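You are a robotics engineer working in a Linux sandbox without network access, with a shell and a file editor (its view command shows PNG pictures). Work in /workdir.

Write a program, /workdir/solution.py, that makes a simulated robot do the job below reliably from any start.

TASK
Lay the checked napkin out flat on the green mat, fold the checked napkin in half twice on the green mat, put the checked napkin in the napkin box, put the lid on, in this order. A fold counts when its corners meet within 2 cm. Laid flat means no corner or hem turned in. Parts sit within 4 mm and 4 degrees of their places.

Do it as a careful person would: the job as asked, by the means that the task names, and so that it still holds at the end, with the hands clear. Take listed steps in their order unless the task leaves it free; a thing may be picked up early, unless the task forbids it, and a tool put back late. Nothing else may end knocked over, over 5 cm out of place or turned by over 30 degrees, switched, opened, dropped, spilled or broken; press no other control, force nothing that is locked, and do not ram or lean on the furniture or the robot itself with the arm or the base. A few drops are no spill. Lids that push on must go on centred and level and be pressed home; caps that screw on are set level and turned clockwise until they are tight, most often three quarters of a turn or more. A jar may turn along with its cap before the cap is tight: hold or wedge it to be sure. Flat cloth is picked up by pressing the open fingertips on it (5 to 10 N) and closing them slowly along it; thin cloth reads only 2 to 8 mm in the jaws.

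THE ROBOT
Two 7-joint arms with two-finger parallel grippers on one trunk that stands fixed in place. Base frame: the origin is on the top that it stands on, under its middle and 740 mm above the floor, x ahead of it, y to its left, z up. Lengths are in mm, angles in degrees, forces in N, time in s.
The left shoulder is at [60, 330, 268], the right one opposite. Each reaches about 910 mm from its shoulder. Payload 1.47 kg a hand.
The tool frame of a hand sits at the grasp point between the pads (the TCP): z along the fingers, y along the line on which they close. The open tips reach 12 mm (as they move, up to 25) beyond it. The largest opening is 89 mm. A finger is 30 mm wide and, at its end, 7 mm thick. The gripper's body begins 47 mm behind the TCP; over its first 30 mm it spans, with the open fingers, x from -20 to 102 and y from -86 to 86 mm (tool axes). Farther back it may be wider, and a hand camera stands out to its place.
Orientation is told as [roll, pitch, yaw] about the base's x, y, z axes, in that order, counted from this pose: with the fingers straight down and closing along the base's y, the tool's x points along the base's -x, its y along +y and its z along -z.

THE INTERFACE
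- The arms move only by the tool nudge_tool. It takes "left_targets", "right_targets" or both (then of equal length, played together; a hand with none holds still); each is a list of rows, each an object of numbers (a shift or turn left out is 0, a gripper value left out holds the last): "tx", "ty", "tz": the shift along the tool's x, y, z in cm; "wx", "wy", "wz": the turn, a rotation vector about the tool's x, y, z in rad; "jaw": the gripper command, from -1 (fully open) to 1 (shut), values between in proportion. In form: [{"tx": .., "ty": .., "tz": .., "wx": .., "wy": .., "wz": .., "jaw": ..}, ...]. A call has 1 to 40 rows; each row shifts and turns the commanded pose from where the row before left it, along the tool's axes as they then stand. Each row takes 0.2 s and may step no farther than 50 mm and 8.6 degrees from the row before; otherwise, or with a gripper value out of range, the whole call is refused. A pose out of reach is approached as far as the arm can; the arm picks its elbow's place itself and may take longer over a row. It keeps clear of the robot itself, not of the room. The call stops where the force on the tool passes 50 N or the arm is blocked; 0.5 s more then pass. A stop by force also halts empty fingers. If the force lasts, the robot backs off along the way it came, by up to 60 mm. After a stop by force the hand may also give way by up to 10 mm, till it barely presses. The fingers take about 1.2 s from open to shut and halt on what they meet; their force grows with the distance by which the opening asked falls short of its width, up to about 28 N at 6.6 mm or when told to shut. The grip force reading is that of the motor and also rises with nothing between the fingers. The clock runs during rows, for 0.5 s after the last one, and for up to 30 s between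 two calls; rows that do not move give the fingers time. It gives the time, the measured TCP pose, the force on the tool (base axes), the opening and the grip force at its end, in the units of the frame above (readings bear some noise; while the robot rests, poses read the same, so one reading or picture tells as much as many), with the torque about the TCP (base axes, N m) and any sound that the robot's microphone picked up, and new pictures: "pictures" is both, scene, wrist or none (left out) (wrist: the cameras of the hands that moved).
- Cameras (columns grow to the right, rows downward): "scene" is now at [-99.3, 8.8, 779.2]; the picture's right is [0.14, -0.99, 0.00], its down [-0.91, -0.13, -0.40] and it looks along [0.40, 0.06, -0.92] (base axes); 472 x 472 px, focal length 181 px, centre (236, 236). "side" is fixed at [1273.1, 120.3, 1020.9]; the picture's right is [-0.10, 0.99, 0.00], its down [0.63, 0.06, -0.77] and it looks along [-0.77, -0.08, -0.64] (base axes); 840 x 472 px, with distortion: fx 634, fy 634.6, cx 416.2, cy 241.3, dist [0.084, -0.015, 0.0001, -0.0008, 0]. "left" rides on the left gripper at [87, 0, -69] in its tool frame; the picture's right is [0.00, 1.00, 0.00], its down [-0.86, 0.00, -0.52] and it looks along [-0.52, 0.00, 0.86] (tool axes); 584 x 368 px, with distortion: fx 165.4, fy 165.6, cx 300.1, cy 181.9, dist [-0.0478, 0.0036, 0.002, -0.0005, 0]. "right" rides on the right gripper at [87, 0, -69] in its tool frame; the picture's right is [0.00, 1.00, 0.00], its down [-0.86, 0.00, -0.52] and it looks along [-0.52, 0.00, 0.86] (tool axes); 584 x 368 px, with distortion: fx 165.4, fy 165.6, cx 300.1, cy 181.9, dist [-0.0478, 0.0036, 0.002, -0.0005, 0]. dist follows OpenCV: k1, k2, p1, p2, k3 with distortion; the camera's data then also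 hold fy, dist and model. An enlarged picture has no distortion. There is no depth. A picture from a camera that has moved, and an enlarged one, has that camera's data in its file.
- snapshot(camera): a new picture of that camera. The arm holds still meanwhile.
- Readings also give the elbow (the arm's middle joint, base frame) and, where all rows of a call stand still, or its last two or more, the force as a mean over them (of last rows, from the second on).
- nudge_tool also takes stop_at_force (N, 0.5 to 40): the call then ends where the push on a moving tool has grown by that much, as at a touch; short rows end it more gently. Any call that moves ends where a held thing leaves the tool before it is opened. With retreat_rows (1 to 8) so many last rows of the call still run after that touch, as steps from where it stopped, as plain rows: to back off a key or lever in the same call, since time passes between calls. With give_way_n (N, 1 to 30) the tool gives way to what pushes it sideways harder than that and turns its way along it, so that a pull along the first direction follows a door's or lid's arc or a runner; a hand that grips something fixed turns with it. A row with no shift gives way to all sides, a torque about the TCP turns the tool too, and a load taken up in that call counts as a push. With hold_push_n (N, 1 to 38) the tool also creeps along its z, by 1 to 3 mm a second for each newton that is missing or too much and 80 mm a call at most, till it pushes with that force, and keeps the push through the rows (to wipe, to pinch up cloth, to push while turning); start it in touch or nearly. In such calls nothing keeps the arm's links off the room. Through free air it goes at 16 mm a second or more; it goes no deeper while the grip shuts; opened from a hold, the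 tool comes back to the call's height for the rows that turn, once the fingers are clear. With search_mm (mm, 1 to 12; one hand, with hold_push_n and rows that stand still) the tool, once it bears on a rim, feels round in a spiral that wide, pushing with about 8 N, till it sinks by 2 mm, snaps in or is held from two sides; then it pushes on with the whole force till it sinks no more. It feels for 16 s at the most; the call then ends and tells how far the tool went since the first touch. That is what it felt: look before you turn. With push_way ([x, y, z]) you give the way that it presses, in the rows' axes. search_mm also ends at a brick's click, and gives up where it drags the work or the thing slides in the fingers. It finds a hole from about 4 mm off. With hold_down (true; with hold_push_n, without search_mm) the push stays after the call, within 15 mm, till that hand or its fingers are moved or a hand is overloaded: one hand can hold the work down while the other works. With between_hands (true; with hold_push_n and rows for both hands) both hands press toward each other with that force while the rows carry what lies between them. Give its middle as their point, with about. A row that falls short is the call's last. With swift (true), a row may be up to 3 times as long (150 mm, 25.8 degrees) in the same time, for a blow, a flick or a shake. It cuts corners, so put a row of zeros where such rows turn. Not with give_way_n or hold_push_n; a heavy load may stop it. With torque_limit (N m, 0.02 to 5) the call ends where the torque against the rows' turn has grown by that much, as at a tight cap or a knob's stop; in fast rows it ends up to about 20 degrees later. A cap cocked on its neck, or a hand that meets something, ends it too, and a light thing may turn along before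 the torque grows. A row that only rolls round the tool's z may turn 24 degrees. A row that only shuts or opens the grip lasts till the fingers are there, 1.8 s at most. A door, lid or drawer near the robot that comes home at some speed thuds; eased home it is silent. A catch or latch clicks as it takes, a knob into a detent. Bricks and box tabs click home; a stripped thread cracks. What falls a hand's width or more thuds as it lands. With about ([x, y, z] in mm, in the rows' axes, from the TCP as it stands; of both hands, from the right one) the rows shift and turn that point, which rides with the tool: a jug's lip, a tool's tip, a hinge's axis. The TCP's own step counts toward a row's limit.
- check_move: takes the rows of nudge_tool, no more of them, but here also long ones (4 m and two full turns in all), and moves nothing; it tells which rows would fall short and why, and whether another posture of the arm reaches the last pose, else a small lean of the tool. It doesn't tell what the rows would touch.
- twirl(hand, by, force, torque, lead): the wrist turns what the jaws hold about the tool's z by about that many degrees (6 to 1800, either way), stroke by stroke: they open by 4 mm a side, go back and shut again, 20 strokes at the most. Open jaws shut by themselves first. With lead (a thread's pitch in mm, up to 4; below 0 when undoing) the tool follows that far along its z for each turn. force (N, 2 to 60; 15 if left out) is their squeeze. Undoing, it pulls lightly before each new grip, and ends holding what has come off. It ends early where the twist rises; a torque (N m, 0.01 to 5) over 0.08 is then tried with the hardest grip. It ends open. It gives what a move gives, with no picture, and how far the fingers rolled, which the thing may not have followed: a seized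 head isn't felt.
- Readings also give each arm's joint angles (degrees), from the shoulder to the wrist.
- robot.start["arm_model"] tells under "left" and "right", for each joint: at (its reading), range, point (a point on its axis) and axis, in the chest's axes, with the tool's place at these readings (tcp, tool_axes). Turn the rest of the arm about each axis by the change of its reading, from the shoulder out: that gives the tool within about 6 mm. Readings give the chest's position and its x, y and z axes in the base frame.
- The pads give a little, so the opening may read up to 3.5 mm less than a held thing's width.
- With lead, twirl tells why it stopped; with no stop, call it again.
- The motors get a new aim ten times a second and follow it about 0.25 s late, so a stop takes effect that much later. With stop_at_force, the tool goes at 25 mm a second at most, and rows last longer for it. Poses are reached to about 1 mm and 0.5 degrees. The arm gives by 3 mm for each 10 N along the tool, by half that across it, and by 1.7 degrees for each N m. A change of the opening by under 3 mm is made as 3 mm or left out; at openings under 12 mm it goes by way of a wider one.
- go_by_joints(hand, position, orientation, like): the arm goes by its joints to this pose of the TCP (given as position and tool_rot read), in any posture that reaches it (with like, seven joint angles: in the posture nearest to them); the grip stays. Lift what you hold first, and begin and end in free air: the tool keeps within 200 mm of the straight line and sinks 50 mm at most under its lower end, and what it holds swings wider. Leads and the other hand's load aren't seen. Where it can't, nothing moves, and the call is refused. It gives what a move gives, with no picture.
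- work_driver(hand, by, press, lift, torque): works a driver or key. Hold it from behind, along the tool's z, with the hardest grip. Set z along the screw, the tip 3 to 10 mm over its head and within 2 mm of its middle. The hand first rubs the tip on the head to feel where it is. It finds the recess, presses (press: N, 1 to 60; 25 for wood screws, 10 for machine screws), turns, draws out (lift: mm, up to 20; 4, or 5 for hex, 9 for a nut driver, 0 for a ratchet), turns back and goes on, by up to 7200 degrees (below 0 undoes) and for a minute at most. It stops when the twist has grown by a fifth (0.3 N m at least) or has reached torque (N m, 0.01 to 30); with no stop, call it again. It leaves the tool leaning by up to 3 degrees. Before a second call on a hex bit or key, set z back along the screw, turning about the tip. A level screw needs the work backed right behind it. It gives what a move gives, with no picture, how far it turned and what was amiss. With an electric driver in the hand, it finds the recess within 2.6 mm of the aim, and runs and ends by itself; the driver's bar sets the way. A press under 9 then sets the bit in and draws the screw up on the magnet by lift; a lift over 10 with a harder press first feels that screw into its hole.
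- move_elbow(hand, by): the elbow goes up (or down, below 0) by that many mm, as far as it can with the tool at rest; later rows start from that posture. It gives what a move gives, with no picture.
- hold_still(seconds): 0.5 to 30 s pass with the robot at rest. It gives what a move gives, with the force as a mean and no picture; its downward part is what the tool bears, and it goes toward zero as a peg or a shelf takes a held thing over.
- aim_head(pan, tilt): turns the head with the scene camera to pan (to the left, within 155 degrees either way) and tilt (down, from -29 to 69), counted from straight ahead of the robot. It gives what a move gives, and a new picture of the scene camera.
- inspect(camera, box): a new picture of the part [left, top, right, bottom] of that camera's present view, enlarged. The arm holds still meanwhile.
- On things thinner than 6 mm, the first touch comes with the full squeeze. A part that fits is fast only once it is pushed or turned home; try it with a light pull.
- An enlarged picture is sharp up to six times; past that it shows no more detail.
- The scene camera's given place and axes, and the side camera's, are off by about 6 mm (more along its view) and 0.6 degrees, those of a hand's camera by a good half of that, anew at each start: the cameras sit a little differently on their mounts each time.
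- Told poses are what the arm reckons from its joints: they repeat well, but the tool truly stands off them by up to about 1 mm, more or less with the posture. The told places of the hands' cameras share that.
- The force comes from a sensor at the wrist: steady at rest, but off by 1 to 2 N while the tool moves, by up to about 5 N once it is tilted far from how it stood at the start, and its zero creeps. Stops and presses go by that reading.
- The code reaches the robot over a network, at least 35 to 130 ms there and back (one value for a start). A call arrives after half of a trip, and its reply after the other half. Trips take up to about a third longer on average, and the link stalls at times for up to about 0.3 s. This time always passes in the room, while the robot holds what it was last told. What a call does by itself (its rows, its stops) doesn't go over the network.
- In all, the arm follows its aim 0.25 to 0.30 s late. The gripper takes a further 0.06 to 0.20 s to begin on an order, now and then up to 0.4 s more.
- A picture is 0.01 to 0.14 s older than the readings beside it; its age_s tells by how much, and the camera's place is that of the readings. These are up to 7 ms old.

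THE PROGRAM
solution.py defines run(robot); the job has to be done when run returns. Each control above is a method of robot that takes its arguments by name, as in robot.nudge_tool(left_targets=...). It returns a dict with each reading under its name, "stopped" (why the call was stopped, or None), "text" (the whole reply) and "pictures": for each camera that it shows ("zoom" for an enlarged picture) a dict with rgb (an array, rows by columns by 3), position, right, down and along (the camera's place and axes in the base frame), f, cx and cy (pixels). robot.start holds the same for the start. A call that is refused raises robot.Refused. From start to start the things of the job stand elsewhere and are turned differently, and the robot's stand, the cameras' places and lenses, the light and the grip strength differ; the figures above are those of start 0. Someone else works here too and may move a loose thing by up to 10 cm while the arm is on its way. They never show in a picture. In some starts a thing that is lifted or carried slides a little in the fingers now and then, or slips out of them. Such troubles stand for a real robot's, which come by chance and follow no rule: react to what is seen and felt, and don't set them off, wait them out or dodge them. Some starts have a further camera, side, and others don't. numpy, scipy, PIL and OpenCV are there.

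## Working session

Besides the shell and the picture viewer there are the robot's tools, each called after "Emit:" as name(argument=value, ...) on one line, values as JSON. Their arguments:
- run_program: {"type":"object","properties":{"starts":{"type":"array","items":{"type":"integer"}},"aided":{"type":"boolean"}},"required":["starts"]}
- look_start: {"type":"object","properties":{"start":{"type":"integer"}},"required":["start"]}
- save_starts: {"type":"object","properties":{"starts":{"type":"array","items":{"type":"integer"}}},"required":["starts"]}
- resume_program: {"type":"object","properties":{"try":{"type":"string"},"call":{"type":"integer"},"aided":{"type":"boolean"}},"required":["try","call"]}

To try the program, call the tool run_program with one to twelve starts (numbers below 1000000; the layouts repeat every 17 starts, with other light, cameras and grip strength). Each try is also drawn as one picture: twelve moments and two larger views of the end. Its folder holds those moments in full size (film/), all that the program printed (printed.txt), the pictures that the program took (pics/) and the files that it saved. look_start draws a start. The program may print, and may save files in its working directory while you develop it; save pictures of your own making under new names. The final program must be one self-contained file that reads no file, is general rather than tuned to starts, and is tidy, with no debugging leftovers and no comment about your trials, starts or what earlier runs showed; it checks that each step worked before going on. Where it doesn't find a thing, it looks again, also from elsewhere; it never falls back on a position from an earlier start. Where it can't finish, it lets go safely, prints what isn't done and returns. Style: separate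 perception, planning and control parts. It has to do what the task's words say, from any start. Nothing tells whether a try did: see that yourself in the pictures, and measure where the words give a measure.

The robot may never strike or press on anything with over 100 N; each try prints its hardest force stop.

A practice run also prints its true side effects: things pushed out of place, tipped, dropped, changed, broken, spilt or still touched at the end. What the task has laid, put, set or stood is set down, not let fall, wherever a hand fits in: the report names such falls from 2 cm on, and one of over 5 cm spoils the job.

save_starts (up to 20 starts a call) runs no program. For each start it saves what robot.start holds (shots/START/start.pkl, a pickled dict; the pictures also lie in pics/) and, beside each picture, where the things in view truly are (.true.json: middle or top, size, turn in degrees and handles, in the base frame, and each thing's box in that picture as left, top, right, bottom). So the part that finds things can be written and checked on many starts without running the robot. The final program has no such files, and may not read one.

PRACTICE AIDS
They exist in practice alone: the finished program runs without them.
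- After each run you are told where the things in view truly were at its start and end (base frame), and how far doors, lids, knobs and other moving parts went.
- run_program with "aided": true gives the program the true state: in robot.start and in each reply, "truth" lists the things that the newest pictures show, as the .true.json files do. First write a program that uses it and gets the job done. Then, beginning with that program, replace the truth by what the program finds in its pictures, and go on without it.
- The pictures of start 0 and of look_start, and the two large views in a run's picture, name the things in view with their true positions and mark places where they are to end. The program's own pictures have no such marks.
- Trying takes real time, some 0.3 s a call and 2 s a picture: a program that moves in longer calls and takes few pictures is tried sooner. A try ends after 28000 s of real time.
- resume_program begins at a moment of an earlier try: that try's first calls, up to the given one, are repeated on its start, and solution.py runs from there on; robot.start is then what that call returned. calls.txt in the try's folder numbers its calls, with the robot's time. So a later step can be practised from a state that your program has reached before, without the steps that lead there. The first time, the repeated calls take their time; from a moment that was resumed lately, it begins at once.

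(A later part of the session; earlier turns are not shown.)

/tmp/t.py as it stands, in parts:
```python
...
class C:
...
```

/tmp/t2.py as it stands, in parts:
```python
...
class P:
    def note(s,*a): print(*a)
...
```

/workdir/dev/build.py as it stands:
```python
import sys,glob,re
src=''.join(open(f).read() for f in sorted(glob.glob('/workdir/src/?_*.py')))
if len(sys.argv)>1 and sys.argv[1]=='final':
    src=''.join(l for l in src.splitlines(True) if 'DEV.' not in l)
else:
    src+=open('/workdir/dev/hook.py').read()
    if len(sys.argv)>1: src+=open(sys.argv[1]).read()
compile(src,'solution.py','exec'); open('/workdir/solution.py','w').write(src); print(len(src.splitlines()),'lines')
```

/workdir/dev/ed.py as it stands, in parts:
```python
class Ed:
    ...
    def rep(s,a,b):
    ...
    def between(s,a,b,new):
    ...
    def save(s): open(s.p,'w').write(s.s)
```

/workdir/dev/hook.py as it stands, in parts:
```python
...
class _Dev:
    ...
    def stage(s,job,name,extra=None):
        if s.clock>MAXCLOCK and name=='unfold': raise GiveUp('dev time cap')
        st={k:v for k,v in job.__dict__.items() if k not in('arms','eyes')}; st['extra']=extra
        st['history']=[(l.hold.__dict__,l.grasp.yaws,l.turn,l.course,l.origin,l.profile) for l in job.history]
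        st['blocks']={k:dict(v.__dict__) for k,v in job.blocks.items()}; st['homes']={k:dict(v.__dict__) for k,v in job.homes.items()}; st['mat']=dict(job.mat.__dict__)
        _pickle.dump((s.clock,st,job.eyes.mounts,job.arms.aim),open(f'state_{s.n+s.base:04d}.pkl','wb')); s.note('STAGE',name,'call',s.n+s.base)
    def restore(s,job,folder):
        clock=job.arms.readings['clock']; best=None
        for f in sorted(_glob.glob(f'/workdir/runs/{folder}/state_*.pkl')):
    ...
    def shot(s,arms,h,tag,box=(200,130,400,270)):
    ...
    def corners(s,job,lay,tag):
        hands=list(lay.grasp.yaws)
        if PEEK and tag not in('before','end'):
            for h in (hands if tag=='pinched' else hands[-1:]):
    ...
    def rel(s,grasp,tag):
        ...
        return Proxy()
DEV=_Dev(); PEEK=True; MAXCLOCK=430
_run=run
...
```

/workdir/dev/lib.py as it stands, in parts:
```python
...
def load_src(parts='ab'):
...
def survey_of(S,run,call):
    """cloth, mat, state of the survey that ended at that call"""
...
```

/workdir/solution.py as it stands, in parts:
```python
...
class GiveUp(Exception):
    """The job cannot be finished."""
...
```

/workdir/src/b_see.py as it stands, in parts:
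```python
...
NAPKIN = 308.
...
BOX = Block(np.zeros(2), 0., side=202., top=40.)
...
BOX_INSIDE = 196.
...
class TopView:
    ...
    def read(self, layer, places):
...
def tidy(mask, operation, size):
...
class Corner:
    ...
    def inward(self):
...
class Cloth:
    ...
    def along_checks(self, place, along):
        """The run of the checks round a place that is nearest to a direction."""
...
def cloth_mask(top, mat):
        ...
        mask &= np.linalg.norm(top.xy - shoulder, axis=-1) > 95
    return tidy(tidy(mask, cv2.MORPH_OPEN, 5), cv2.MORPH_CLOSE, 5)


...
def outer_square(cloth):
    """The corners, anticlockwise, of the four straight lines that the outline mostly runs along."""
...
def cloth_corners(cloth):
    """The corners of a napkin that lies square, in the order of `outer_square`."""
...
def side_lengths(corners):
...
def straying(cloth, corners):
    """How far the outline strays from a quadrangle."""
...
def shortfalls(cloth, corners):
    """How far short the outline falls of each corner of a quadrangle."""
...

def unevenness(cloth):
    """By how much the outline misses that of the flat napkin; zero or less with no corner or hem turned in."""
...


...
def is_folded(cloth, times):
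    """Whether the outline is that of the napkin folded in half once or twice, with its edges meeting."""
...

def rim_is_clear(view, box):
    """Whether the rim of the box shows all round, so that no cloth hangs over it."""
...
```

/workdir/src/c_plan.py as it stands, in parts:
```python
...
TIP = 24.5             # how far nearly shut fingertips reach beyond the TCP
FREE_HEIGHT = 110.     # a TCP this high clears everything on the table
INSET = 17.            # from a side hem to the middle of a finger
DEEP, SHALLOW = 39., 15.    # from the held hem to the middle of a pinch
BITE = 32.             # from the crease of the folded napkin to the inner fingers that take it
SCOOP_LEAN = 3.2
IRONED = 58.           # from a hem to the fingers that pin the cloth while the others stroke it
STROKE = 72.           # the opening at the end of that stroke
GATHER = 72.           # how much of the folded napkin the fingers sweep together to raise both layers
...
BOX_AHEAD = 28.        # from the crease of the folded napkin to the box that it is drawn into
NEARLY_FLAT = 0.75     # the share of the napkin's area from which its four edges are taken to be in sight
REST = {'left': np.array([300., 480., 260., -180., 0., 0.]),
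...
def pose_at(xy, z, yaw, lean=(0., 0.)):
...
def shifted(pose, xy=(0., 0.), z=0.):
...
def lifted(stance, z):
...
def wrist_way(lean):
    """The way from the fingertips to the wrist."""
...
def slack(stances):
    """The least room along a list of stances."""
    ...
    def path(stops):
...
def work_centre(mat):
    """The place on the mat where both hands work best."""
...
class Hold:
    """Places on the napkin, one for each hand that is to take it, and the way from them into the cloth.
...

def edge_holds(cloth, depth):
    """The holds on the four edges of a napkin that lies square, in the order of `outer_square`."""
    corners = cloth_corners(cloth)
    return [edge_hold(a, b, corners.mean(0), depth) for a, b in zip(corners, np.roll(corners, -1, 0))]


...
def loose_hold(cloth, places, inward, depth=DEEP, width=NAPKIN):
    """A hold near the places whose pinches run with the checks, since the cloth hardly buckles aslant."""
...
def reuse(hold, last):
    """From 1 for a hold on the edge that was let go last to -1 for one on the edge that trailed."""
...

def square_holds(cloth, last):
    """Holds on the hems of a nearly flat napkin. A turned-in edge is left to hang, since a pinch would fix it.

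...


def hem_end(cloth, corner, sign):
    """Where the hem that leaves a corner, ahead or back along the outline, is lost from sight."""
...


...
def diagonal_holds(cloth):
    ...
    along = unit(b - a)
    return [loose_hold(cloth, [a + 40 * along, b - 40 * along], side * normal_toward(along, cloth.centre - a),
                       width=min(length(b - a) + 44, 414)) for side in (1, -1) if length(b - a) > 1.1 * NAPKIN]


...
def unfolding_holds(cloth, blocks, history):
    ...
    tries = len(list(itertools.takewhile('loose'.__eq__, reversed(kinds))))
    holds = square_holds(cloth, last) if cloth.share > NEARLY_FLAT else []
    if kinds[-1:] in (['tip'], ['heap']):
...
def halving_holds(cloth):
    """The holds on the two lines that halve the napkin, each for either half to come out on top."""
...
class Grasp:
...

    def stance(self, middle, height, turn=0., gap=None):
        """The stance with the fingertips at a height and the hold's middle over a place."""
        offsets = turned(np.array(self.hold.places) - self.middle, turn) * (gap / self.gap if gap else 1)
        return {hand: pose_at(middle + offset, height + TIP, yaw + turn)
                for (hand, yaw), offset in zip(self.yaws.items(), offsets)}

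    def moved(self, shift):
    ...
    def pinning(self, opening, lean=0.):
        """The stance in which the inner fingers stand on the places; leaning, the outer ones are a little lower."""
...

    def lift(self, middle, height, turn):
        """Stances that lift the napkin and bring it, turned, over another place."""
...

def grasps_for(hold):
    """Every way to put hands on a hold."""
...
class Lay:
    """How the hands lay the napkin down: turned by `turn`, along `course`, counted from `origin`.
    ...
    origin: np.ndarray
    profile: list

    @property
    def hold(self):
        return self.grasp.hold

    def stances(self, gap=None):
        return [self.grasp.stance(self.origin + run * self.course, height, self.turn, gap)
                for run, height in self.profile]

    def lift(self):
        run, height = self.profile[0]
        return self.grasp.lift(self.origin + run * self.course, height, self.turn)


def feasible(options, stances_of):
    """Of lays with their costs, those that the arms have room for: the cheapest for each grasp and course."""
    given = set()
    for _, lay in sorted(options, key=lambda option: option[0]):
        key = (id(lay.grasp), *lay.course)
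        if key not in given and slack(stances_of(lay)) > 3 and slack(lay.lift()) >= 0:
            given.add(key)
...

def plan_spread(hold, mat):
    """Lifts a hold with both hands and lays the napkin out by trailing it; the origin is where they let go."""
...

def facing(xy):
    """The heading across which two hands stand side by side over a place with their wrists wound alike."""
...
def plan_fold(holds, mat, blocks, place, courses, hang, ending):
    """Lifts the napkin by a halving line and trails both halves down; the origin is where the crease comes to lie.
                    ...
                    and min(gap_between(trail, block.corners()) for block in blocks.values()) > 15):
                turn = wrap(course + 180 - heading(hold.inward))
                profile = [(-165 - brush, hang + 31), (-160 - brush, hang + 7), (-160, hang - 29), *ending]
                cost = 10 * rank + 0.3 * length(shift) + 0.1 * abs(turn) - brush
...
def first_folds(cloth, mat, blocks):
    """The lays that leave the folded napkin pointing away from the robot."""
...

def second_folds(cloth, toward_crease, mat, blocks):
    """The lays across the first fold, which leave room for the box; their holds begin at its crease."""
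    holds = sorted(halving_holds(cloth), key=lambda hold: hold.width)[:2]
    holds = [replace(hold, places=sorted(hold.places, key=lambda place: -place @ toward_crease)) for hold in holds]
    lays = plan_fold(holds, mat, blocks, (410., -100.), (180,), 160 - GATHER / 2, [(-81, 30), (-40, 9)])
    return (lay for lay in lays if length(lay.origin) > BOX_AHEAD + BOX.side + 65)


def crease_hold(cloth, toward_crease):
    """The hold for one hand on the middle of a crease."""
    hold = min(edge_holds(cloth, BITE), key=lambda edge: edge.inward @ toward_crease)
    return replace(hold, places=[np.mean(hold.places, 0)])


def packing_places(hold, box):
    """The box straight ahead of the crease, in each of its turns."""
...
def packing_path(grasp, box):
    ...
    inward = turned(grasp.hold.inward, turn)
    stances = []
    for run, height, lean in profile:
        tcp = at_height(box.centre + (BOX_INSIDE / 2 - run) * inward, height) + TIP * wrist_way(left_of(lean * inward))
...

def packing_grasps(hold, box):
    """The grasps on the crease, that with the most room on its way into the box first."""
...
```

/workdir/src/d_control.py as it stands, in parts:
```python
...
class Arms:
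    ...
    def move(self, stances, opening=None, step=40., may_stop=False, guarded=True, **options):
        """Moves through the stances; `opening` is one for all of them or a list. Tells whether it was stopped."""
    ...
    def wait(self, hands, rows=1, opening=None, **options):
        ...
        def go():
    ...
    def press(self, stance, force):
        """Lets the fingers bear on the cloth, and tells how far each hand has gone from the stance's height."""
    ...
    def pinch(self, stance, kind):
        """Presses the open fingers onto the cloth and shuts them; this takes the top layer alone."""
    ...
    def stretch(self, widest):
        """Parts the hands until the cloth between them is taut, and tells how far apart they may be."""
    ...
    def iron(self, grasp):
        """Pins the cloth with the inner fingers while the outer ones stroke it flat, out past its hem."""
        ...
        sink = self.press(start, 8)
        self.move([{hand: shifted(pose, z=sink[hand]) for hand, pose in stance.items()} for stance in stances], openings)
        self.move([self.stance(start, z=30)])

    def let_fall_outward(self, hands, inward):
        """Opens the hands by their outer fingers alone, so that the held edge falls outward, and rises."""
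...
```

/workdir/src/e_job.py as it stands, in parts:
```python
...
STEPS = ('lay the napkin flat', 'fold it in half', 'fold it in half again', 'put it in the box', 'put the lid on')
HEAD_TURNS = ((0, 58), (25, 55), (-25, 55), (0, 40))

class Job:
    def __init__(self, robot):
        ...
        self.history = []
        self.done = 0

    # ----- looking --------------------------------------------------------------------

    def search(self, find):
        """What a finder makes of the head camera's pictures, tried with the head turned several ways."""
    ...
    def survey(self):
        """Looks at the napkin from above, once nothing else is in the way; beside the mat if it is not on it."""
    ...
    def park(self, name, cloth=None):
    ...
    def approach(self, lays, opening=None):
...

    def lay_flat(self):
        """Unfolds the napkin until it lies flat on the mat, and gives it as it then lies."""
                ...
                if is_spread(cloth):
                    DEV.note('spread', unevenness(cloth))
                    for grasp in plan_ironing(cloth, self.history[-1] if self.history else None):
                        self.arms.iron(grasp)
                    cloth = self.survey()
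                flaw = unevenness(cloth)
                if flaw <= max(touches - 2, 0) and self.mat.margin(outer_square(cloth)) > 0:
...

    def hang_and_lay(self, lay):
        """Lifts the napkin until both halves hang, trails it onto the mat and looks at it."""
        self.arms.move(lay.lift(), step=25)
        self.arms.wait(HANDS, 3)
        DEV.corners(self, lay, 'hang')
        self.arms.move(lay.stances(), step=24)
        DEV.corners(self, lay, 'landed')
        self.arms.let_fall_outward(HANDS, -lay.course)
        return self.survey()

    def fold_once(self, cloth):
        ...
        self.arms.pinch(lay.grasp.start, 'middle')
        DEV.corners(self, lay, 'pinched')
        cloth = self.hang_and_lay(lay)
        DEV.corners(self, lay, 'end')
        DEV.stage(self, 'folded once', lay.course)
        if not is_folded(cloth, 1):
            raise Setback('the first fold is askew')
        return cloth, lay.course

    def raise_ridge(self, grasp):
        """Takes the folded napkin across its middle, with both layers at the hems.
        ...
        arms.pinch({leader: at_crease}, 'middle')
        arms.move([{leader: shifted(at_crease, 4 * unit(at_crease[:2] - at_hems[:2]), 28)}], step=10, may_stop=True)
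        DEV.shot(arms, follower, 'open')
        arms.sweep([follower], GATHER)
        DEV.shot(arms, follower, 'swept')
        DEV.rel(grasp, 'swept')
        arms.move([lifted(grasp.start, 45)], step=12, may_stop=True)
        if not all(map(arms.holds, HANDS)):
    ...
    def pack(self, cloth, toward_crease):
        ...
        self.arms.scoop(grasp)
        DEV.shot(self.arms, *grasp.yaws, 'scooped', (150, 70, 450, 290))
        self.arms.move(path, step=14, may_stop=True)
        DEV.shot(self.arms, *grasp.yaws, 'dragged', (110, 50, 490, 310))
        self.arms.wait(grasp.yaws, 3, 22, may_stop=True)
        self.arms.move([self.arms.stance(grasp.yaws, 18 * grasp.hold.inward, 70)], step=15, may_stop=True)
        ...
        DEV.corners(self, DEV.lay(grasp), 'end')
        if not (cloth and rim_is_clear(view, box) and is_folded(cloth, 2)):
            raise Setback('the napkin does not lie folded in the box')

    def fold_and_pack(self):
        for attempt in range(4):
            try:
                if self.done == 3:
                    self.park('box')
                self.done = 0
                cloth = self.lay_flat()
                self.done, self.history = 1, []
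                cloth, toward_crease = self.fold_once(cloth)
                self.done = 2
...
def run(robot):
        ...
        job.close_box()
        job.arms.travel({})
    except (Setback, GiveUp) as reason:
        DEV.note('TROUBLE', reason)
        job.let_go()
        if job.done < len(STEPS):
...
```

View /workdir/v/m.png

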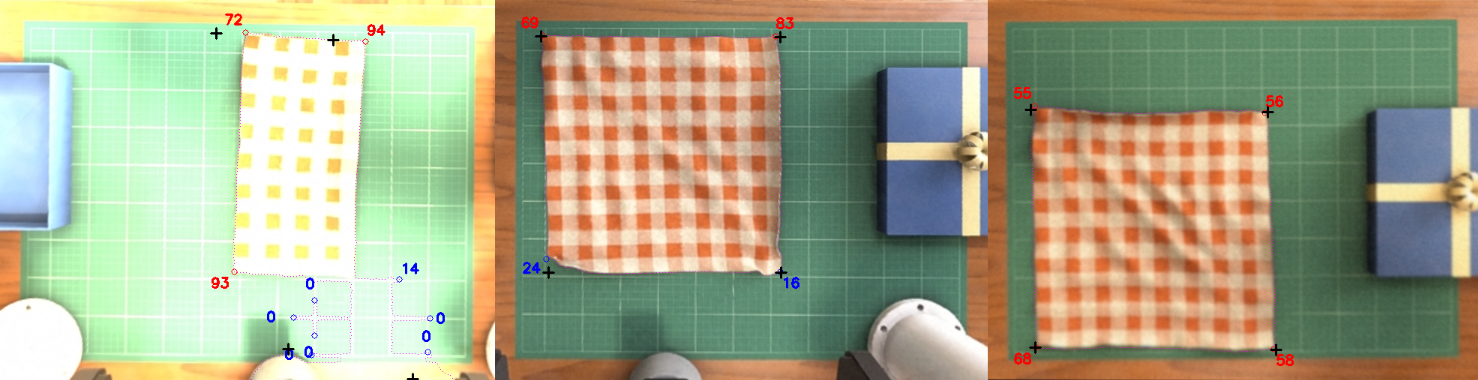

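```bash
cd /workdir && cp -r src src_079 && cat dev/ed.py && grep -E "FOLD 2|RIM" runs/079_start{0,1,5,7,10,12,14,15}/log.txt | cut -c10-120 | awk 'NR%3!=1' ; cd dev && cat > p82.py <<'E'
from ed import Ed
b=Ed('b')
b.rep("""    return tidy(tidy(mask, cv2.MORPH_OPEN, 5), cv2.MORPH_CLOSE, 5)
""","""    mask &= tidy(tidy(tidy(mask, cv2.MORPH_CLOSE, 3), cv2.MORPH_OPEN, 13), cv2.MORPH_DILATE, 11)
    return tidy(tidy(mask, cv2.MORPH_OPEN, 5), cv2.MORPH_CLOSE, 5)
""")
b.between("def unevenness(cloth):","def rim_is_clear",'''def skew(corners):
    """By how much the first diagonal of a quadrangle is longer than the second."""
    return length(corners[0] - corners[2]) - length(corners[1] - corners[3])


def unevenness(cloth):
    """By how much the outline misses that of the flat napkin; zero or less with no corner or hem turned in."""
    corners = outer_square(cloth)
    DEV.note('flat?', side_lengths(corners), 'stray', straying(cloth, corners), 'short', shortfalls(cloth, corners), 'skew', skew(corners), 'share', round(cloth.share, 2).__repr__())
    return max(NAPKIN - 5 - side_lengths(corners).min(), straying(cloth, corners) - 8.5,
               shortfalls(cloth, corners).max() - 9, (abs(skew(corners)) - 22) / 3)


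def is_spread(cloth):
    """Whether the outline shows no more than waves and narrow flaps, which stroking can open."""
    corners = outer_square(cloth)
    return (side_lengths(corners).min() > NAPKIN - 28 and straying(cloth, corners) < 17
            and shortfalls(cloth, corners).max() < 20)


def misfold(cloth, times):
    """By how much the outline misses that of the napkin folded in half once or twice with its edges meeting."""
    corners = outer_square(cloth)
    DEV.note('FOLD', times, side_lengths(corners), straying(cloth, corners), shortfalls(cloth, corners))
    excess = np.sort(side_lengths(corners)) - NAPKIN / np.array([2, 2, 2, 2] if times == 2 else [2, 2, 1, 1])
    allowed = [15, 15, 15, 15] if times == 2 else [15, 15, 19, 19]
    return max(*excess - allowed, -10 - excess.min(), straying(cloth, corners) - 11, shortfalls(cloth, corners).max() - 15)


''').save()

c=Ed('c')
c.rep("DEEP, SHALLOW = 39., 15.    # from the held hem to the middle of a pinch\n",
"""DEEP = 39.             # from the held edge to the middle of a pinch that is sure to find cloth
SHALLOW = 18.          # the same for a pinch that arches the hem, which leaves it curled downward
VERY_EDGE = 10.        # the same for one that bends the hem up, as suits a napkin that is to be turned over
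OVERHANG = 70.         # from the mat's far edge to where the napkin hangs clear of the table
""")
c.rep('''def edge_holds(cloth, depth):
    """The holds on the four edges of a napkin that lies square, in the order of `outer_square`."""
    corners = cloth_corners(cloth)
''','''def edge_holds(corners, depth):
    """The holds on the four edges of a napkin that lies square."""
''')
c.between("def square_holds(cloth, last):","def hem_end",'''def square_holds(cloth, history):
    """Holds on the hems of a nearly flat napkin. A turned-in edge is left to hang, since a pinch would fix it.

    A flap that the table's edge has twice failed to open lies on top, so the napkin is then turned over.
    """
    last = history[-1] if history else None
    flip = len(history) > 1 and all(lay.over_edge and not lay.hold.flip for lay in history[-2:])
    short = shortfalls(cloth, outer_square(cloth))
    wear = 6 if last is not None and last.hold.kind == 'hem' else 25

    def flaws(k):
        hold = holds[k]
        slant = heading(cloth.along_checks(np.mean(hold.places, 0) + 30 * hold.inward, hold.inward)) - heading(hold.inward)
        averted = hold.inward[0] * (1 if flip else -1) > 0.7
        return (short[k] + short[k - 3] + 2 * max(NAPKIN - 4 - hold.width, 0) + 2.5 * abs(wrap(slant))
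                + wear * reuse(hold, last) + 20 * averted)

    holds = edge_holds(cloth_corners(cloth), VERY_EDGE if flip else SHALLOW)
    return [replace(holds[k], width=NAPKIN, flip=flip) for k in sorted(range(4), key=flaws)]


''')
c.rep("square_holds(cloth, last) if cloth.share","square_holds(cloth, history) if cloth.share")
c.rep('''    return [loose_hold(cloth, [a + 40 * along, b - 40 * along], side * normal_toward(along, cloth.centre - a),''',
'''    return [loose_hold(cloth, [a + 40 * along, b - 40 * along], side * normal_toward(along, way(0)),''')
c.rep('''    def stance(self, middle, height, turn=0., gap=None):
        """The stance with the fingertips at a height and the hold's middle over a place."""
        offsets = turned(np.array(self.hold.places) - self.middle, turn) * (gap / self.gap if gap else 1)
        return {hand: pose_at(middle + offset, height + TIP, yaw + turn)
                for (hand, yaw), offset in zip(self.yaws.items(), offsets)}
''','''    def stance(self, middle, height, turn=0., gap=None, lean=np.zeros(2)):
        """The stance with the fingertips at a height and the hold's middle over a place."""
        offsets = turned(np.array(self.hold.places) - self.middle, turn) * (gap / self.gap if gap else 1)
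        tcp = at_height(middle, height) + TIP * wrist_way(lean)
        return {hand: pose_at(tcp[:2] + offset, tcp[2], yaw + turn, lean)
                for (hand, yaw), offset in zip(self.yaws.items(), offsets)}
''')
c.between("    def lift(self, middle, height, turn):","def grasps_for",'''    def lift(self, middle, height, turn, lean):
        """Stances that lift the napkin and bring it, turned, over another place."""
        return [self.stance(self.middle + share * (middle - self.middle), 70 + share ** .6 * (height - 70),
                            share * turn, lean=share * lean) for share in np.linspace(0, 1, 7)]


''')
c.between("    profile: list\n","def feasible",'''    profile: list
    over_edge: bool = False
    lean: float = 0.                    # how far the hands lean at first, to reach out farther

    @property
    def hold(self):
        return self.grasp.hold

    def lean_at(self, run):
        return left_of(self.course) * np.interp(run, (self.profile[0][0], -50), (self.lean, 0))

    def stances(self, gap=None):
        return [self.grasp.stance(self.origin + run * self.course, height, self.turn, gap, self.lean_at(run))
                for run, height in self.profile]

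    def lift(self):
        run, height = self.profile[0]
        return self.grasp.lift(self.origin + run * self.course, height, self.turn, self.lean_at(run))


''')
c.between("def plan_spread(hold, mat):","def facing",'''def spreading_places(mat):
    """Places for the middle of the flat napkin, the best first."""
    return [np.clip(work_centre(mat) + shift, mat.centre - [55, 115], mat.centre + [55, 115])
            for shift in ((0, 0), (-50, 0), (50, 30), (-50, -60), (0, 60), (50, 90))]


def turn_for(hold, course):
    """The turn that has the napkin trail behind hands that go along a course."""
    return wrap(course + (0 if hold.flip else 180) - heading(hold.inward))


def plan_spread(hold, mat):
    """Lifts a hold with both hands and lays the napkin out by trailing it; the origin is where they let go."""
    diagonal = hold.width > NAPKIN
    drop = (260 if diagonal else NAPKIN) - hold.depth
    ending = HEM_ENDING if hold.kind == 'hem' else [(-35, 42), (8, hold.depth - 4), (-10, 7)]
    options = []
    for grasp, course, spare in itertools.product(grasps_for(hold), (180, 0, 90, -90), (90, 65, 40, 10)):
        turn, travel = turn_for(hold, course), drop + spare + 10
        profile = [(-travel, drop + 17), (6 - travel, drop - 4), (spare + 40 - travel, drop - 38), *ending]
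        for rank, middle in enumerate(spreading_places(mat)):
            lay = Lay(grasp, turn, way(course), middle + (NAPKIN / 2 - hold.depth) * way(course), profile)
            cost = 0.2 * abs(turn) + (150 if diagonal else 25) * abs(way(course)[1]) + 3 * rank - 0.7 * spare
            options.append((cost, lay))
    return feasible(options, lambda lay: lay.stances(hold.width - 2 * INSET))


def plan_edge_draw(hold, mat):
    """Hangs the napkin beyond the table's far edge and draws it back over that, which opens flaps on its underside."""
    drop, options = NAPKIN - hold.depth, []
    for grasp, lean, (rank, middle) in itertools.product(grasps_for(hold), (8, 18, 28, 36), enumerate(spreading_places(mat))):
        origin = middle - [NAPKIN / 2 - hold.depth, 0]
        out = origin[0] - mat.high[0] - OVERHANG
        profile = [(out, drop + 17), (out, drop - 90), (out + 130, drop - 130), (-120, 70), *HEM_ENDING]
        options.append((lean + 6 * rank, Lay(grasp, turn_for(hold, 180), way(180), origin, profile, True, lean)))
    return feasible([option for option in options if abs(option[1].turn) < 125], lambda lay: lay.stances(NAPKIN - 2 * INSET))


def plan_unfolding(holds, mat):
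    for hold in holds:
        if hold.kind == 'hem':
            yield from itertools.islice(plan_edge_draw(hold, mat), 2)
        yield from itertools.islice((plan_spread if len(hold.places) == 2 else plan_hang)(hold, mat), 2)


def plan_ironing(cloth, last):
    """Grasps on two opposite hems that reach all four corners; the hem that was let go last comes first."""
    holds = edge_holds(outer_square(cloth), IRONED)
    pairs = []
    for k in sorted(range(4), key=lambda k: -reuse(holds[k], last)):
        grasps = [max(grasps_for(hold), key=lambda grasp: slack([grasp.start, grasp.pinning(STROKE)]), default=None)
                  for hold in (holds[k], holds[k - 2])]
        pairs.append([grasp for grasp in grasps if grasp and slack([grasp.pinning(STROKE)]) > 3])
    return max(pairs, key=len)


def plan_squaring(cloth):
    """The stances between which the hands draw out the short diagonal of a skewed napkin; None if it is square."""
    corners = outer_square(cloth)
    a, b = corners[1::2] if skew(corners) > 0 else corners[::2]
    along = unit(b - a)
    hold = Hold('middle', [a + 65 * along, b - 65 * along], along, closing=[turned(along, 45)] * 2)
    pulls = [(grasp.start, grasp.stance(grasp.middle, 0, gap=grasp.gap + 0.6 * abs(skew(corners)) + 3))
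             for grasp in grasps_for(hold)]
    return max(pulls, key=slack, default=None) if abs(skew(corners)) > 10 else None


''')
c.rep("NEARLY_FLAT = 0.75 ","HEM_ENDING = ((-50, 30), (-18, 5), (-10, 3))    # the last stops of a lay by a hem\nNEARLY_FLAT = 0.75 ")
c.rep("turn = wrap(course + 180 - heading(hold.inward))\n                profile = [(-165","turn = turn_for(hold, course)\n                profile = [(-165")
c.between("def second_folds","def crease_hold",'''def second_folds(cloth, toward_crease, mat, blocks):
    """The lays across the first fold, which leave room for the box; their holds begin at its crease.

    The stripes tell the middle of the top layer alone, so at the hems the outline has its say as well.
    """
    hems_middle = np.mean(sorted(cloth_corners(cloth), key=lambda corner: corner @ toward_crease)[:2], 0)
    holds = []
    for hold in sorted(halving_holds(cloth), key=lambda hold: hold.width)[:2]:
        at_hems, at_crease = sorted(hold.places, key=lambda place: place @ toward_crease)
        holds.append(replace(hold, places=[at_crease, at_hems + (hems_middle - at_hems) @ hold.inward / 2 * hold.inward]))
    lays = plan_fold(holds, mat, blocks, (410., -100.), (180,), 160 - GATHER / 2, [(-81, 30), (-40, 9)])
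    return (lay for lay in lays if length(lay.origin) > BOX_AHEAD + BOX.side + 65)


''')
c.rep("min(edge_holds(cloth, BITE),","min(edge_holds(cloth_corners(cloth), BITE),")
c.between("    stances = []\n    for run, height, lean in profile:","def packing_grasps",'''    return [grasp.stance(box.centre + (BOX_INSIDE / 2 - run) * inward, height, turn, lean=left_of(lean * inward))
            for run, height, lean in profile]


''')
c.save()

d=Ed('d')
d.rep('''for stance in stances], openings)
        self.move([self.stance(start, z=30)])
''','''for stance in stances], openings,
                  may_stop=True)
        self.move([self.stance(start, z=30)], may_stop=True)

    def draw_apart(self, start, end):
        """Slides the cloth under the pressing fingers from one stance to another."""
        self.travel(lifted(start, FREE_HEIGHT - TIP), 24)
        self.move([lifted(start, 16), lifted(start, 2.5)])
        sink = self.press(start, 6)
        self.move([{hand: shifted(pose, z=sink[hand]) for hand, pose in end.items()}] * 2, step=2, may_stop=True)
        self.move([self.stance(start, z=30)], may_stop=True)
''').save()

e=Ed('e')
e.rep("        self.done = 0\n\n    # ----- looking","        self.done = 0\n        self.round = 0\n        self.flaws = []\n\n    # ----- looking")
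e.rep("HEAD_TURNS =","ROUNDS = 7\nHEAD_TURNS =")
e.rep('''                    DEV.note('spread', unevenness(cloth))
                    for grasp in plan_ironing(cloth, self.history[-1] if self.history else None):
                        self.arms.iron(grasp)
                    cloth = self.survey()
''','''                    cloth = self.smooth(cloth)
''')
e.rep('''    def lay_flat(self):''','''    def smooth(self, cloth):
        """Strokes the corners of the spread napkin flat and pulls it square; gives it as it then lies."""
        DEV.note('spread', unevenness(cloth))
        for grasp in plan_ironing(cloth, self.history[-1] if self.history else None):
            self.arms.iron(grasp)
        cloth = self.survey()
        for attempt in range(2):
            pull = unevenness(cloth) < 6 and plan_squaring(cloth)
            if pull:
                DEV.note('plan square up')
                self.arms.draw_apart(*pull)
                cloth = self.survey()
        return cloth

    def lay_flat(self):''')
e.between("    def hang_and_lay(self, lay):","    def raise_ridge",'''    def insist(self, miss, complaint):
        """Starts over if a result misses the mark; the mark eases with each round, and the last one goes on."""
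        if miss > max(self.round - 2, 0):
            if self.round < ROUNDS - 1:
                raise Setback(complaint)
            self.flaws.append(complaint)

    def trail_down(self, lay, gap=None):
        """Trails the hanging napkin onto the mat, lets go and looks at it."""
        DEV.corners(self, lay, 'hang')
        self.arms.move(lay.stances(gap), step=24)
        self.arms.let_fall_outward(HANDS, -lay.course)
        self.history = [lay]
        return self.survey()

    def fold_once(self, cloth):
        """Gives the folded napkin and the way from its hems to its crease."""
        lay = self.approach(first_folds(cloth, self.mat, self.blocks))
        DEV.corners(self, lay, 'before')
        self.arms.pinch(lay.grasp.start, 'middle')
        self.arms.move(lay.lift(), step=25)
        gap = self.arms.stretch(lay.grasp.gap + 12)
        DEV.note('gap', lay.grasp.gap, '->', gap)
        cloth = self.trail_down(lay, gap + 2)
        DEV.corners(self, lay, 'end')
        DEV.stage(self, 'folded once', lay.course)
        self.insist(misfold(cloth, 1), 'the first fold is askew')
        return cloth, lay.course

''')
e.rep('''        arms.move([{leader: shifted(at_crease, 4 * unit(at_crease[:2] - at_hems[:2]), 28)}], step=10, may_stop=True)
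''','''        arms.move([{leader: shifted(at_crease, z=28)}], step=10, may_stop=True)
        arms.move([arms.stance([leader], 10 * unit(at_crease[:2] - at_hems[:2]))], step=2, may_stop=True, stop_at_force=2)
        DEV.note('INFO pulled', length(arms.aim[leader][:2] - at_crease[:2]))
''')
e.rep("        DEV.rel(grasp, 'swept')\n","")
e.rep('''        DEV.corners(self, lay, 'pinched')
        cloth = self.hang_and_lay(lay)
        DEV.corners(self, lay, 'end')
        DEV.stage(self, 'folded twice', lay.course)
        if not is_folded(cloth, 2):
            raise Setback('the second fold is askew')
''','''        self.arms.move(lay.lift(), step=25)
        self.arms.wait(HANDS, 3)
        cloth = self.trail_down(lay)
        DEV.corners(self, lay, 'end')
        DEV.stage(self, 'folded twice', lay.course)
        self.insist(misfold(cloth, 2), 'the second fold is askew')
''')
e.rep('''        if not (cloth and rim_is_clear(view, box) and is_folded(cloth, 2)):
            raise Setback('the napkin does not lie folded in the box')
''','''        if not (cloth and rim_is_clear(view, box)):
            raise Setback('the napkin does not lie in the box')
        self.insist(misfold(cloth, 2) - 8, 'the napkin has come askew in the box')
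''')
e.rep("""        for attempt in range(4):
            try:
                if self.done == 3:
                    self.park('box')
""","""        for self.round in range(ROUNDS):
            try:
                if self.done == 3:
                    self.history = []
                    self.park('box')
""")
e.rep("                self.done, self.history = 1, []\n","                self.done = 1\n")
e.rep("""        job.arms.travel({})
    except""","""        job.arms.travel({})
        if job.flaws:
            print(f'Not done as it should be: {"; ".join(job.flaws)}.')
    except""")
e.rep("        DEV.shot(self.arms, *grasp.yaws, 'scooped', (150, 70, 450, 290))\n","")
e.rep("        DEV.shot(self.arms, *grasp.yaws, 'dragged', (110, 50, 490, 310))\n","")
e.save()
E
PYTHONPATH=. python3 p82.py; cat /tmp/t.py; sed -n 1,36p ../src/a_base.py
```

```text
class Ed:
    def __init__(s,name):
        import glob; s.p=glob.glob(f'/workdir/src/{name}_*.py')[0]; s.s=open(s.p).read()
    def rep(s,a,b):
        assert s.s.count(a)==1,(s.s.count(a),a); s.s=s.s.replace(a,b); return s
    def between(s,a,b,new):
        i=s.s.index(a); j=s.s.index(b,i+1) if b else len(s.s); s.s=s.s[:i]+new+s.s[j:]; return s
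    def save(s): open(s.p,'w').write(s.s)
start0/log.txt:  NOTE RIM [100. 100. 100. 100.]
start0/log.txt:  NOTE FOLD 2 [160.5 175.5 166.5 155.8] 8.9 [ 3.3 11.3 10.1  0.4]
start1/log.txt:  NOTE RIM [100. 100. 100. 100.]
start1/log.txt:  NOTE FOLD 2 [160.5 164.8 162.5 159.9] 4.6 [0.6 6.9 4.  4.6]
start5/log.txt:  NOTE RIM [100. 100. 100. 100.]
start5/log.txt:  NOTE FOLD 2 [163.2 161.9 161.7 161.8] 2.7 [1.8 4.1 3.5 1.8]
start7/log.txt:  NOTE RIM [100. 100. 100. 100.]
start7/log.txt:  NOTE FOLD 2 [164.5 165.9 158.9 157.7] 3.2 [1.2 5.5 2.9 1.2]
start10/log.txt:  NOTE RIM [100. 100. 100. 100.]
start10/log.txt:  NOTE FOLD 2 [166.  179.8 173.5 160.1] 18.4 [ 6.3 15.6 20.8  1.7]
start12/log.txt:  NOTE RIM [100. 100. 100. 100.]
start12/log.txt:  NOTE FOLD 2 [162.1 170.  180.4 159.6] 18.4 [ 3.5  2.3 22.9  5.2]
start14/log.txt:  NOTE RIM [100. 100. 100. 100.]
start14/log.txt:  NOTE FOLD 2 [160.5 164.8 171.3 162.4] 7.8 [4.9 5.3 9.8 1.5]
start15/log.txt:  NOTE RIM [100. 100. 100. 100.]
start15/log.txt:  NOTE FOLD 2 [161.  160.  166.2 158.4] 2.4 [2.1 2.3 3.6 3.9]
import importlib.util,numpy as np,pickle,glob,os,time
os.chdir('/tmp'); sp=importlib.util.spec_from_file_location('s','/workdir/solution.py'); S=importlib.util.module_from_spec(sp); import sys; sys.modules['s']=S; sp.loader.exec_module(S)
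class C:
    def __init__(s,cen,h,a,b): s.centre=np.array(cen,float); s.q=s.centre+S.turned(np.array([[1,1],[-1,1],[-1,-1],[1,-1]])*[a/2,b/2],h)
    def between_stripes(s,p,a): return p
S.cloth_corners=S.outer_square=lambda c:c.q
def show(n,L): print('  ',n,[(''.join(h[0] for h in l.grasp.yaws),round(l.turn),l.origin.round().tolist(),round(S.heading(l.course)),l.profile[0][0],round(S.slack(l.stances())),round(S.slack([l.grasp.start]))) for l in L[:3]])
for mc in ((265,-100),(365,50),(265,50),(415,-150),(415,0),(265,-50),(465,-200),(265,-200),(465,50)):
  t=time.time(); mat=S.Mat(np.array(mc)-[225.,300],np.array(mc)+[225.,300]); wc=S.work_centre(mat); print(mc)
  blocks={'box':S.Block(np.array([mc[0]+100.,wc[1]+385]),0,202,40),'lid':S.Block(np.array([mc[0]+100.,wc[1]-385]),0,212,24)}
  for k,h in enumerate(S.edge_holds(C(wc,3,307,307),15)): print('  flip',k,[(l.profile[0][0],round(S.heading(l.course)),round(l.turn)) for l in list(S.plan_spread(S.replace(h,flip=True),mat))[:1]],end='')
  print(); print('  iron',len(S.plan_ironing(C(wc,3,307,307),None)),len(S.plan_ironing(C(wc-[50,0],3,307,307),None)))
  L=list(S.first_folds(C(wc,3,307,307),mat,blocks)); show('f1',L)
  if not L: continue
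  l=L[0]; tw=l.course
  L=list(S.second_folds(C(l.origin-78*l.course,S.heading(l.course),157,312),tw,mat,blocks)); show('f2',L)
  if not L: continue
  l=L[0]; c=C(l.origin-78*l.course,S.heading(l.course),158,158); h=S.crease_hold(c,l.course)
  P=S.packing_places(h,blocks['box']); G=S.packing_grasps(h,P[0]); print('    box',P[0].centre.round(),[(g.yaws,[round(S.slack([s])) for s in S.packing_path(g,P[0])]) for g in G[:1]])
  job=S.Job.__new__(S.Job); job.blocks=blocks; job.clutter=[]; job.mat=mat
  print('    route',[bool(job.way_to('box','left',p,None,[c.q])) for p in P],round(time.time()-t,1))
"""Lays a napkin out flat, folds it twice, puts it in its box and puts the lid on.

The file has five parts: geometry, perception, planning, control and the job itself.
Lengths are in mm, angles in degrees, forces in N; places are in the robot's base frame.
"""
import itertools
from dataclasses import dataclass, field, replace

import cv2
import numpy as np
from scipy.optimize import least_squares
from scipy.spatial.transform import Rotation

HANDS = ('left', 'right')
SHOULDER = {'left': np.array([60., 330.]), 'right': np.array([60., -330.])}
UP = np.array([0., 0., 1.])


class Setback(Exception):
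    """A step did not work out; it may be tried again after a new look."""


class GiveUp(Exception):
    """The job cannot be finished."""


# ======================================================================================
# Geometry
# ======================================================================================

def length(v):
    return float(np.linalg.norm(v))


def unit(v):
    return np.asarray(v, float) / max(length(v), 1e-9)
```

```bash
cd /workdir && sed -i 's/PEEK=True; MAXCLOCK=430/PEEK=True; MAXCLOCK=500/' dev/hook.py && python3 dev/build.py && python3 - <<'E'
s=open('/tmp/t.py').read()
a=s.index("  for k,h in enumerate(S.edge_holds"); b=s.index("  print(); print('  iron'")
s=s[:a]+"""  for k,h in enumerate(S.edge_holds(C(wc,3,307,307).q,18)):
    for fl in (False,True): print(' ',k,'F'*fl,[(l.lean,round(l.turn),l.origin.round().tolist()) for l in list(S.plan_edge_draw(S.replace(h,flip=fl),mat))[:1]],end='')
  c=C(wc,3,307,307); c.q[0]+=8; p=S.plan_squaring(c); c.q[0]-=20; p2=S.plan_squaring(c); print(' sq',round(S.slack(p)),round(S.slack(p2)),end='')
"""+s[b:]
open('/tmp/t.py','w').write(s)
E
python3 /tmp/t.py 2>&1 | grep -v "f1\|f2\|route" | cut -c1-330; python3 - <<'E'
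import sys; sys.path.insert(0,'/workdir/dev')
from lib import *
S=load_src('abc')
for run in ('079_start4','079_start0','079_start5','079_start7'):
  for l in open(f'/workdir/runs/{run}/log.txt'):
    if 'STAGE flat' in l or 'STAGE folded' in l:
        c,mat,st,mo,aim=survey_of(S,run,int(l.split()[-1])); q=S.outer_square(c); print(run,S.side_lengths(q),round(S.straying(c,q),1),S.shortfalls(c,q),[round(k.quality,2) for k in c.corners])
E
```

```text
2134 lines
(265, -100)
  0  [(8, 87, [174.0, 0.0])]  0 F [(8, -93, [174.0, 0.0])]  1  [(8, -3, [174.0, 0.0])]  1 F []  2  [(8, -93, [174.0, 0.0])]  2 F [(8, 87, [174.0, 0.0])]  3  []  3 F [(8, -3, [174.0, 0.0])] sq 33 25
  iron 2 1
    box [165. -62.] [({'left': -280.6642445597562}, [111, 112, 112, 68, 45, 32, 8, 19])]
(365, 50)
  0  [(8, 87, [254.0, 0.0])]  0 F [(8, -93, [254.0, 0.0])]  1  [(8, -3, [254.0, 0.0])]  1 F []  2  [(8, -93, [254.0, 0.0])]  2 F [(8, 87, [254.0, 0.0])]  3  []  3 F [(8, -3, [254.0, 0.0])] sq 35 23
  iron 2 2
    box [181. -62.] [({'left': -280.5457998094963}, [109, 111, 114, 84, 62, 49, 25, 35])]
(265, 50)
  0  [(8, 87, [174.0, 0.0])]  0 F [(8, -93, [174.0, 0.0])]  1  [(8, -3, [174.0, 0.0])]  1 F []  2  [(8, -93, [174.0, 0.0])]  2 F [(8, 87, [174.0, 0.0])]  3  []  3 F [(8, -3, [174.0, 0.0])] sq 33 25
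  iron 2 1
    box [165. -62.] [({'left': -280.6642445597562}, [111, 112, 112, 68, 45, 32, 8, 19])]
(415, -150)
  0  [(18, 87, [254.0, -45.0])]  0 F [(18, -93, [254.0, -45.0])]  1  [(18, -3, [254.0, -45.0])]  1 F []  2  [(18, -93, [254.0, -45.0])]  2 F [(18, 87, [254.0, -45.0])]  3  []  3 F [(18, -3, [254.0, -45.0])] sq 35 23
  iron 2 2
    box [181. -62.] [({'left': -280.5457998094963}, [109, 111, 114, 84, 62, 49, 25, 35])]
(415, 0)
  0  [(18, 87, [254.0, 0.0])]  0 F [(18, -93, [254.0, 0.0])]  1  [(18, -3, [254.0, 0.0])]  1 F []  2  [(18, -93, [254.0, 0.0])]  2 F [(18, 87, [254.0, 0.0])]  3  []  3 F [(18, -3, [254.0, 0.0])] sq 35 23
  iron 2 2
    box [181. -62.] [({'left': -280.5457998094963}, [109, 111, 114, 84, 62, 49, 25, 35])]
(265, -50)
  0  [(8, 87, [174.0, 0.0])]  0 F [(8, -93, [174.0, 0.0])]  1  [(8, -3, [174.0, 0.0])]  1 F []  2  [(8, -93, [174.0, 0.0])]  2 F [(8, 87, [174.0, 0.0])]  3  []  3 F [(8, -3, [174.0, 0.0])] sq 33 25
  iron 2 1
    box [165. -62.] [({'left': -280.6642445597562}, [111, 112, 112, 68, 45, 32, 8, 19])]
(465, -200)
  0  [(28, 87, [284.0, -95.0])]  0 F [(28, -93, [284.0, -95.0])]  1  [(28, -3, [284.0, -95.0])]  1 F []  2  []  2 F []  3  []  3 F [(28, -3, [284.0, -95.0])] sq 35 23
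  iron 2 2
    box [181. -62.] [({'left': -280.5457998094963}, [109, 111, 114, 84, 62, 49, 25, 35])]
(265, -200)
  0  []  0 F []  1  []  1 F []  2  []  2 F []  3  []  3 F []Traceback (most recent call last):
  File "/tmp/t.py", line 13, in <module>
    c=C(wc,3,307,307); c.q[0]+=8; p=S.plan_squaring(c); c.q[0]-=20; p2=S.plan_squaring(c); print(' sq',round(S.slack(p)),round(S.slack(p2)),end='')
                                                                                                                               ~~~~~~~^^^^
  File "/workdir/solution.py", line 718, in slack
    for stance in stances:
                  ^^^^^^^
TypeError: 'NoneType' object is not iterable
079_start4 [314.1 315.3 314.2 320. ] 2.3 [0.9 1.4 3.1 2. ] [np.float64(0.86), np.float64(0.81), np.float64(0.78), np.float64(0.96)]
079_start4 [321.4 161.2 317.3 159.5] 6.7 [2.2 0.8 5.7 0.8] [np.float64(0.69), np.float64(0.92), np.float64(0.72), np.float64(0.92)]
079_start0 [309.6 314.  318.6 315. ] 11.3 [16.7  1.4  5.6  1.4] [np.float64(0.16), np.float64(0.83), np.float64(0.69), np.float64(0.25)]
079_start0 [318.2 160.6 323.9 161.8] 5.7 [1.6 0.9 8.9 2.8] [np.float64(0.68), np.float64(0.8), np.float64(0.56), np.float64(0.7)]
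079_start0 [165.8 178.8 161.1 167. ] 13.6 [12.9  1.3 18.   3.2] [np.float64(0.36), np.float64(0.73), np.float64(0.01), np.float64(0.01), np.float64(0.65)]
079_start5 [319.7 312.6 315.  317.3] 4.1 [5.1 0.3 5.  2. ] [np.float64(0.72), np.float64(0.66), np.float64(0.59), np.float64(0.78)]
079_start5 [321.5 157.5 318.6 163.3] 5.6 [1.9 8.1 4.  2.9] [np.float64(0.71), np.float64(0.42), np.float64(0.77), np.float64(0.74)]
079_start5 [163.3 163.4 159.8 162.6] 9.0 [ 1.9 13.3  3.3  3.7] [np.float64(0.72), np.float64(0.16), np.float64(0.79), np.float64(0.77)]
079_start7 [315.1 312.6 314.2 316.3] 6.4 [1.7 3.5 7.  2.9] [np.float64(0.75), np.float64(0.83), np.float64(0.66), np.float64(0.68)]
079_start7 [317.5 156.9 316.6 163.3] 4.5 [0.9 1.1 3.4 5.4] [np.float64(0.75), np.float64(0.72), np.float64(0.7), np.float64(0.62)]
079_start7 [166.8 164.5 163.1 161.5] 4.0 [4.5 4.3 3.2 2.9] [np.float64(0.73), np.float64(0.78), np.float64(0.75), np.float64(0.81)]
```

```bash
cd /workdir && python3 - <<'E'
s=open('dev/hook.py').read()
s=s.replace("""        if s.clock>MAXCLOCK and name=='unfold': raise GiveUp('dev time cap')
""","")
s=s.replace("""s.note('STAGE',name,'call',s.n+s.base)
""","""s.note('STAGE',name,'call',s.n+s.base)
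        if s.clock>MAXCLOCK+{'unfold':0,'packed':60}.get(name,1e9): raise GiveUp('dev time cap')
""")
s=s.replace("if PEEK and tag not in('before','end'):","if PEEK and tag not in('before','end'):").replace("MAXCLOCK=500","MAXCLOCK=470")
open('dev/hook.py','w').write(s)
E
python3 dev/build.py && python3 -c "import ast;ast.parse(open('solution.py').read())" && python3 -m pyflakes solution.py 2>/dev/null | head
```

```text
2134 lines
```

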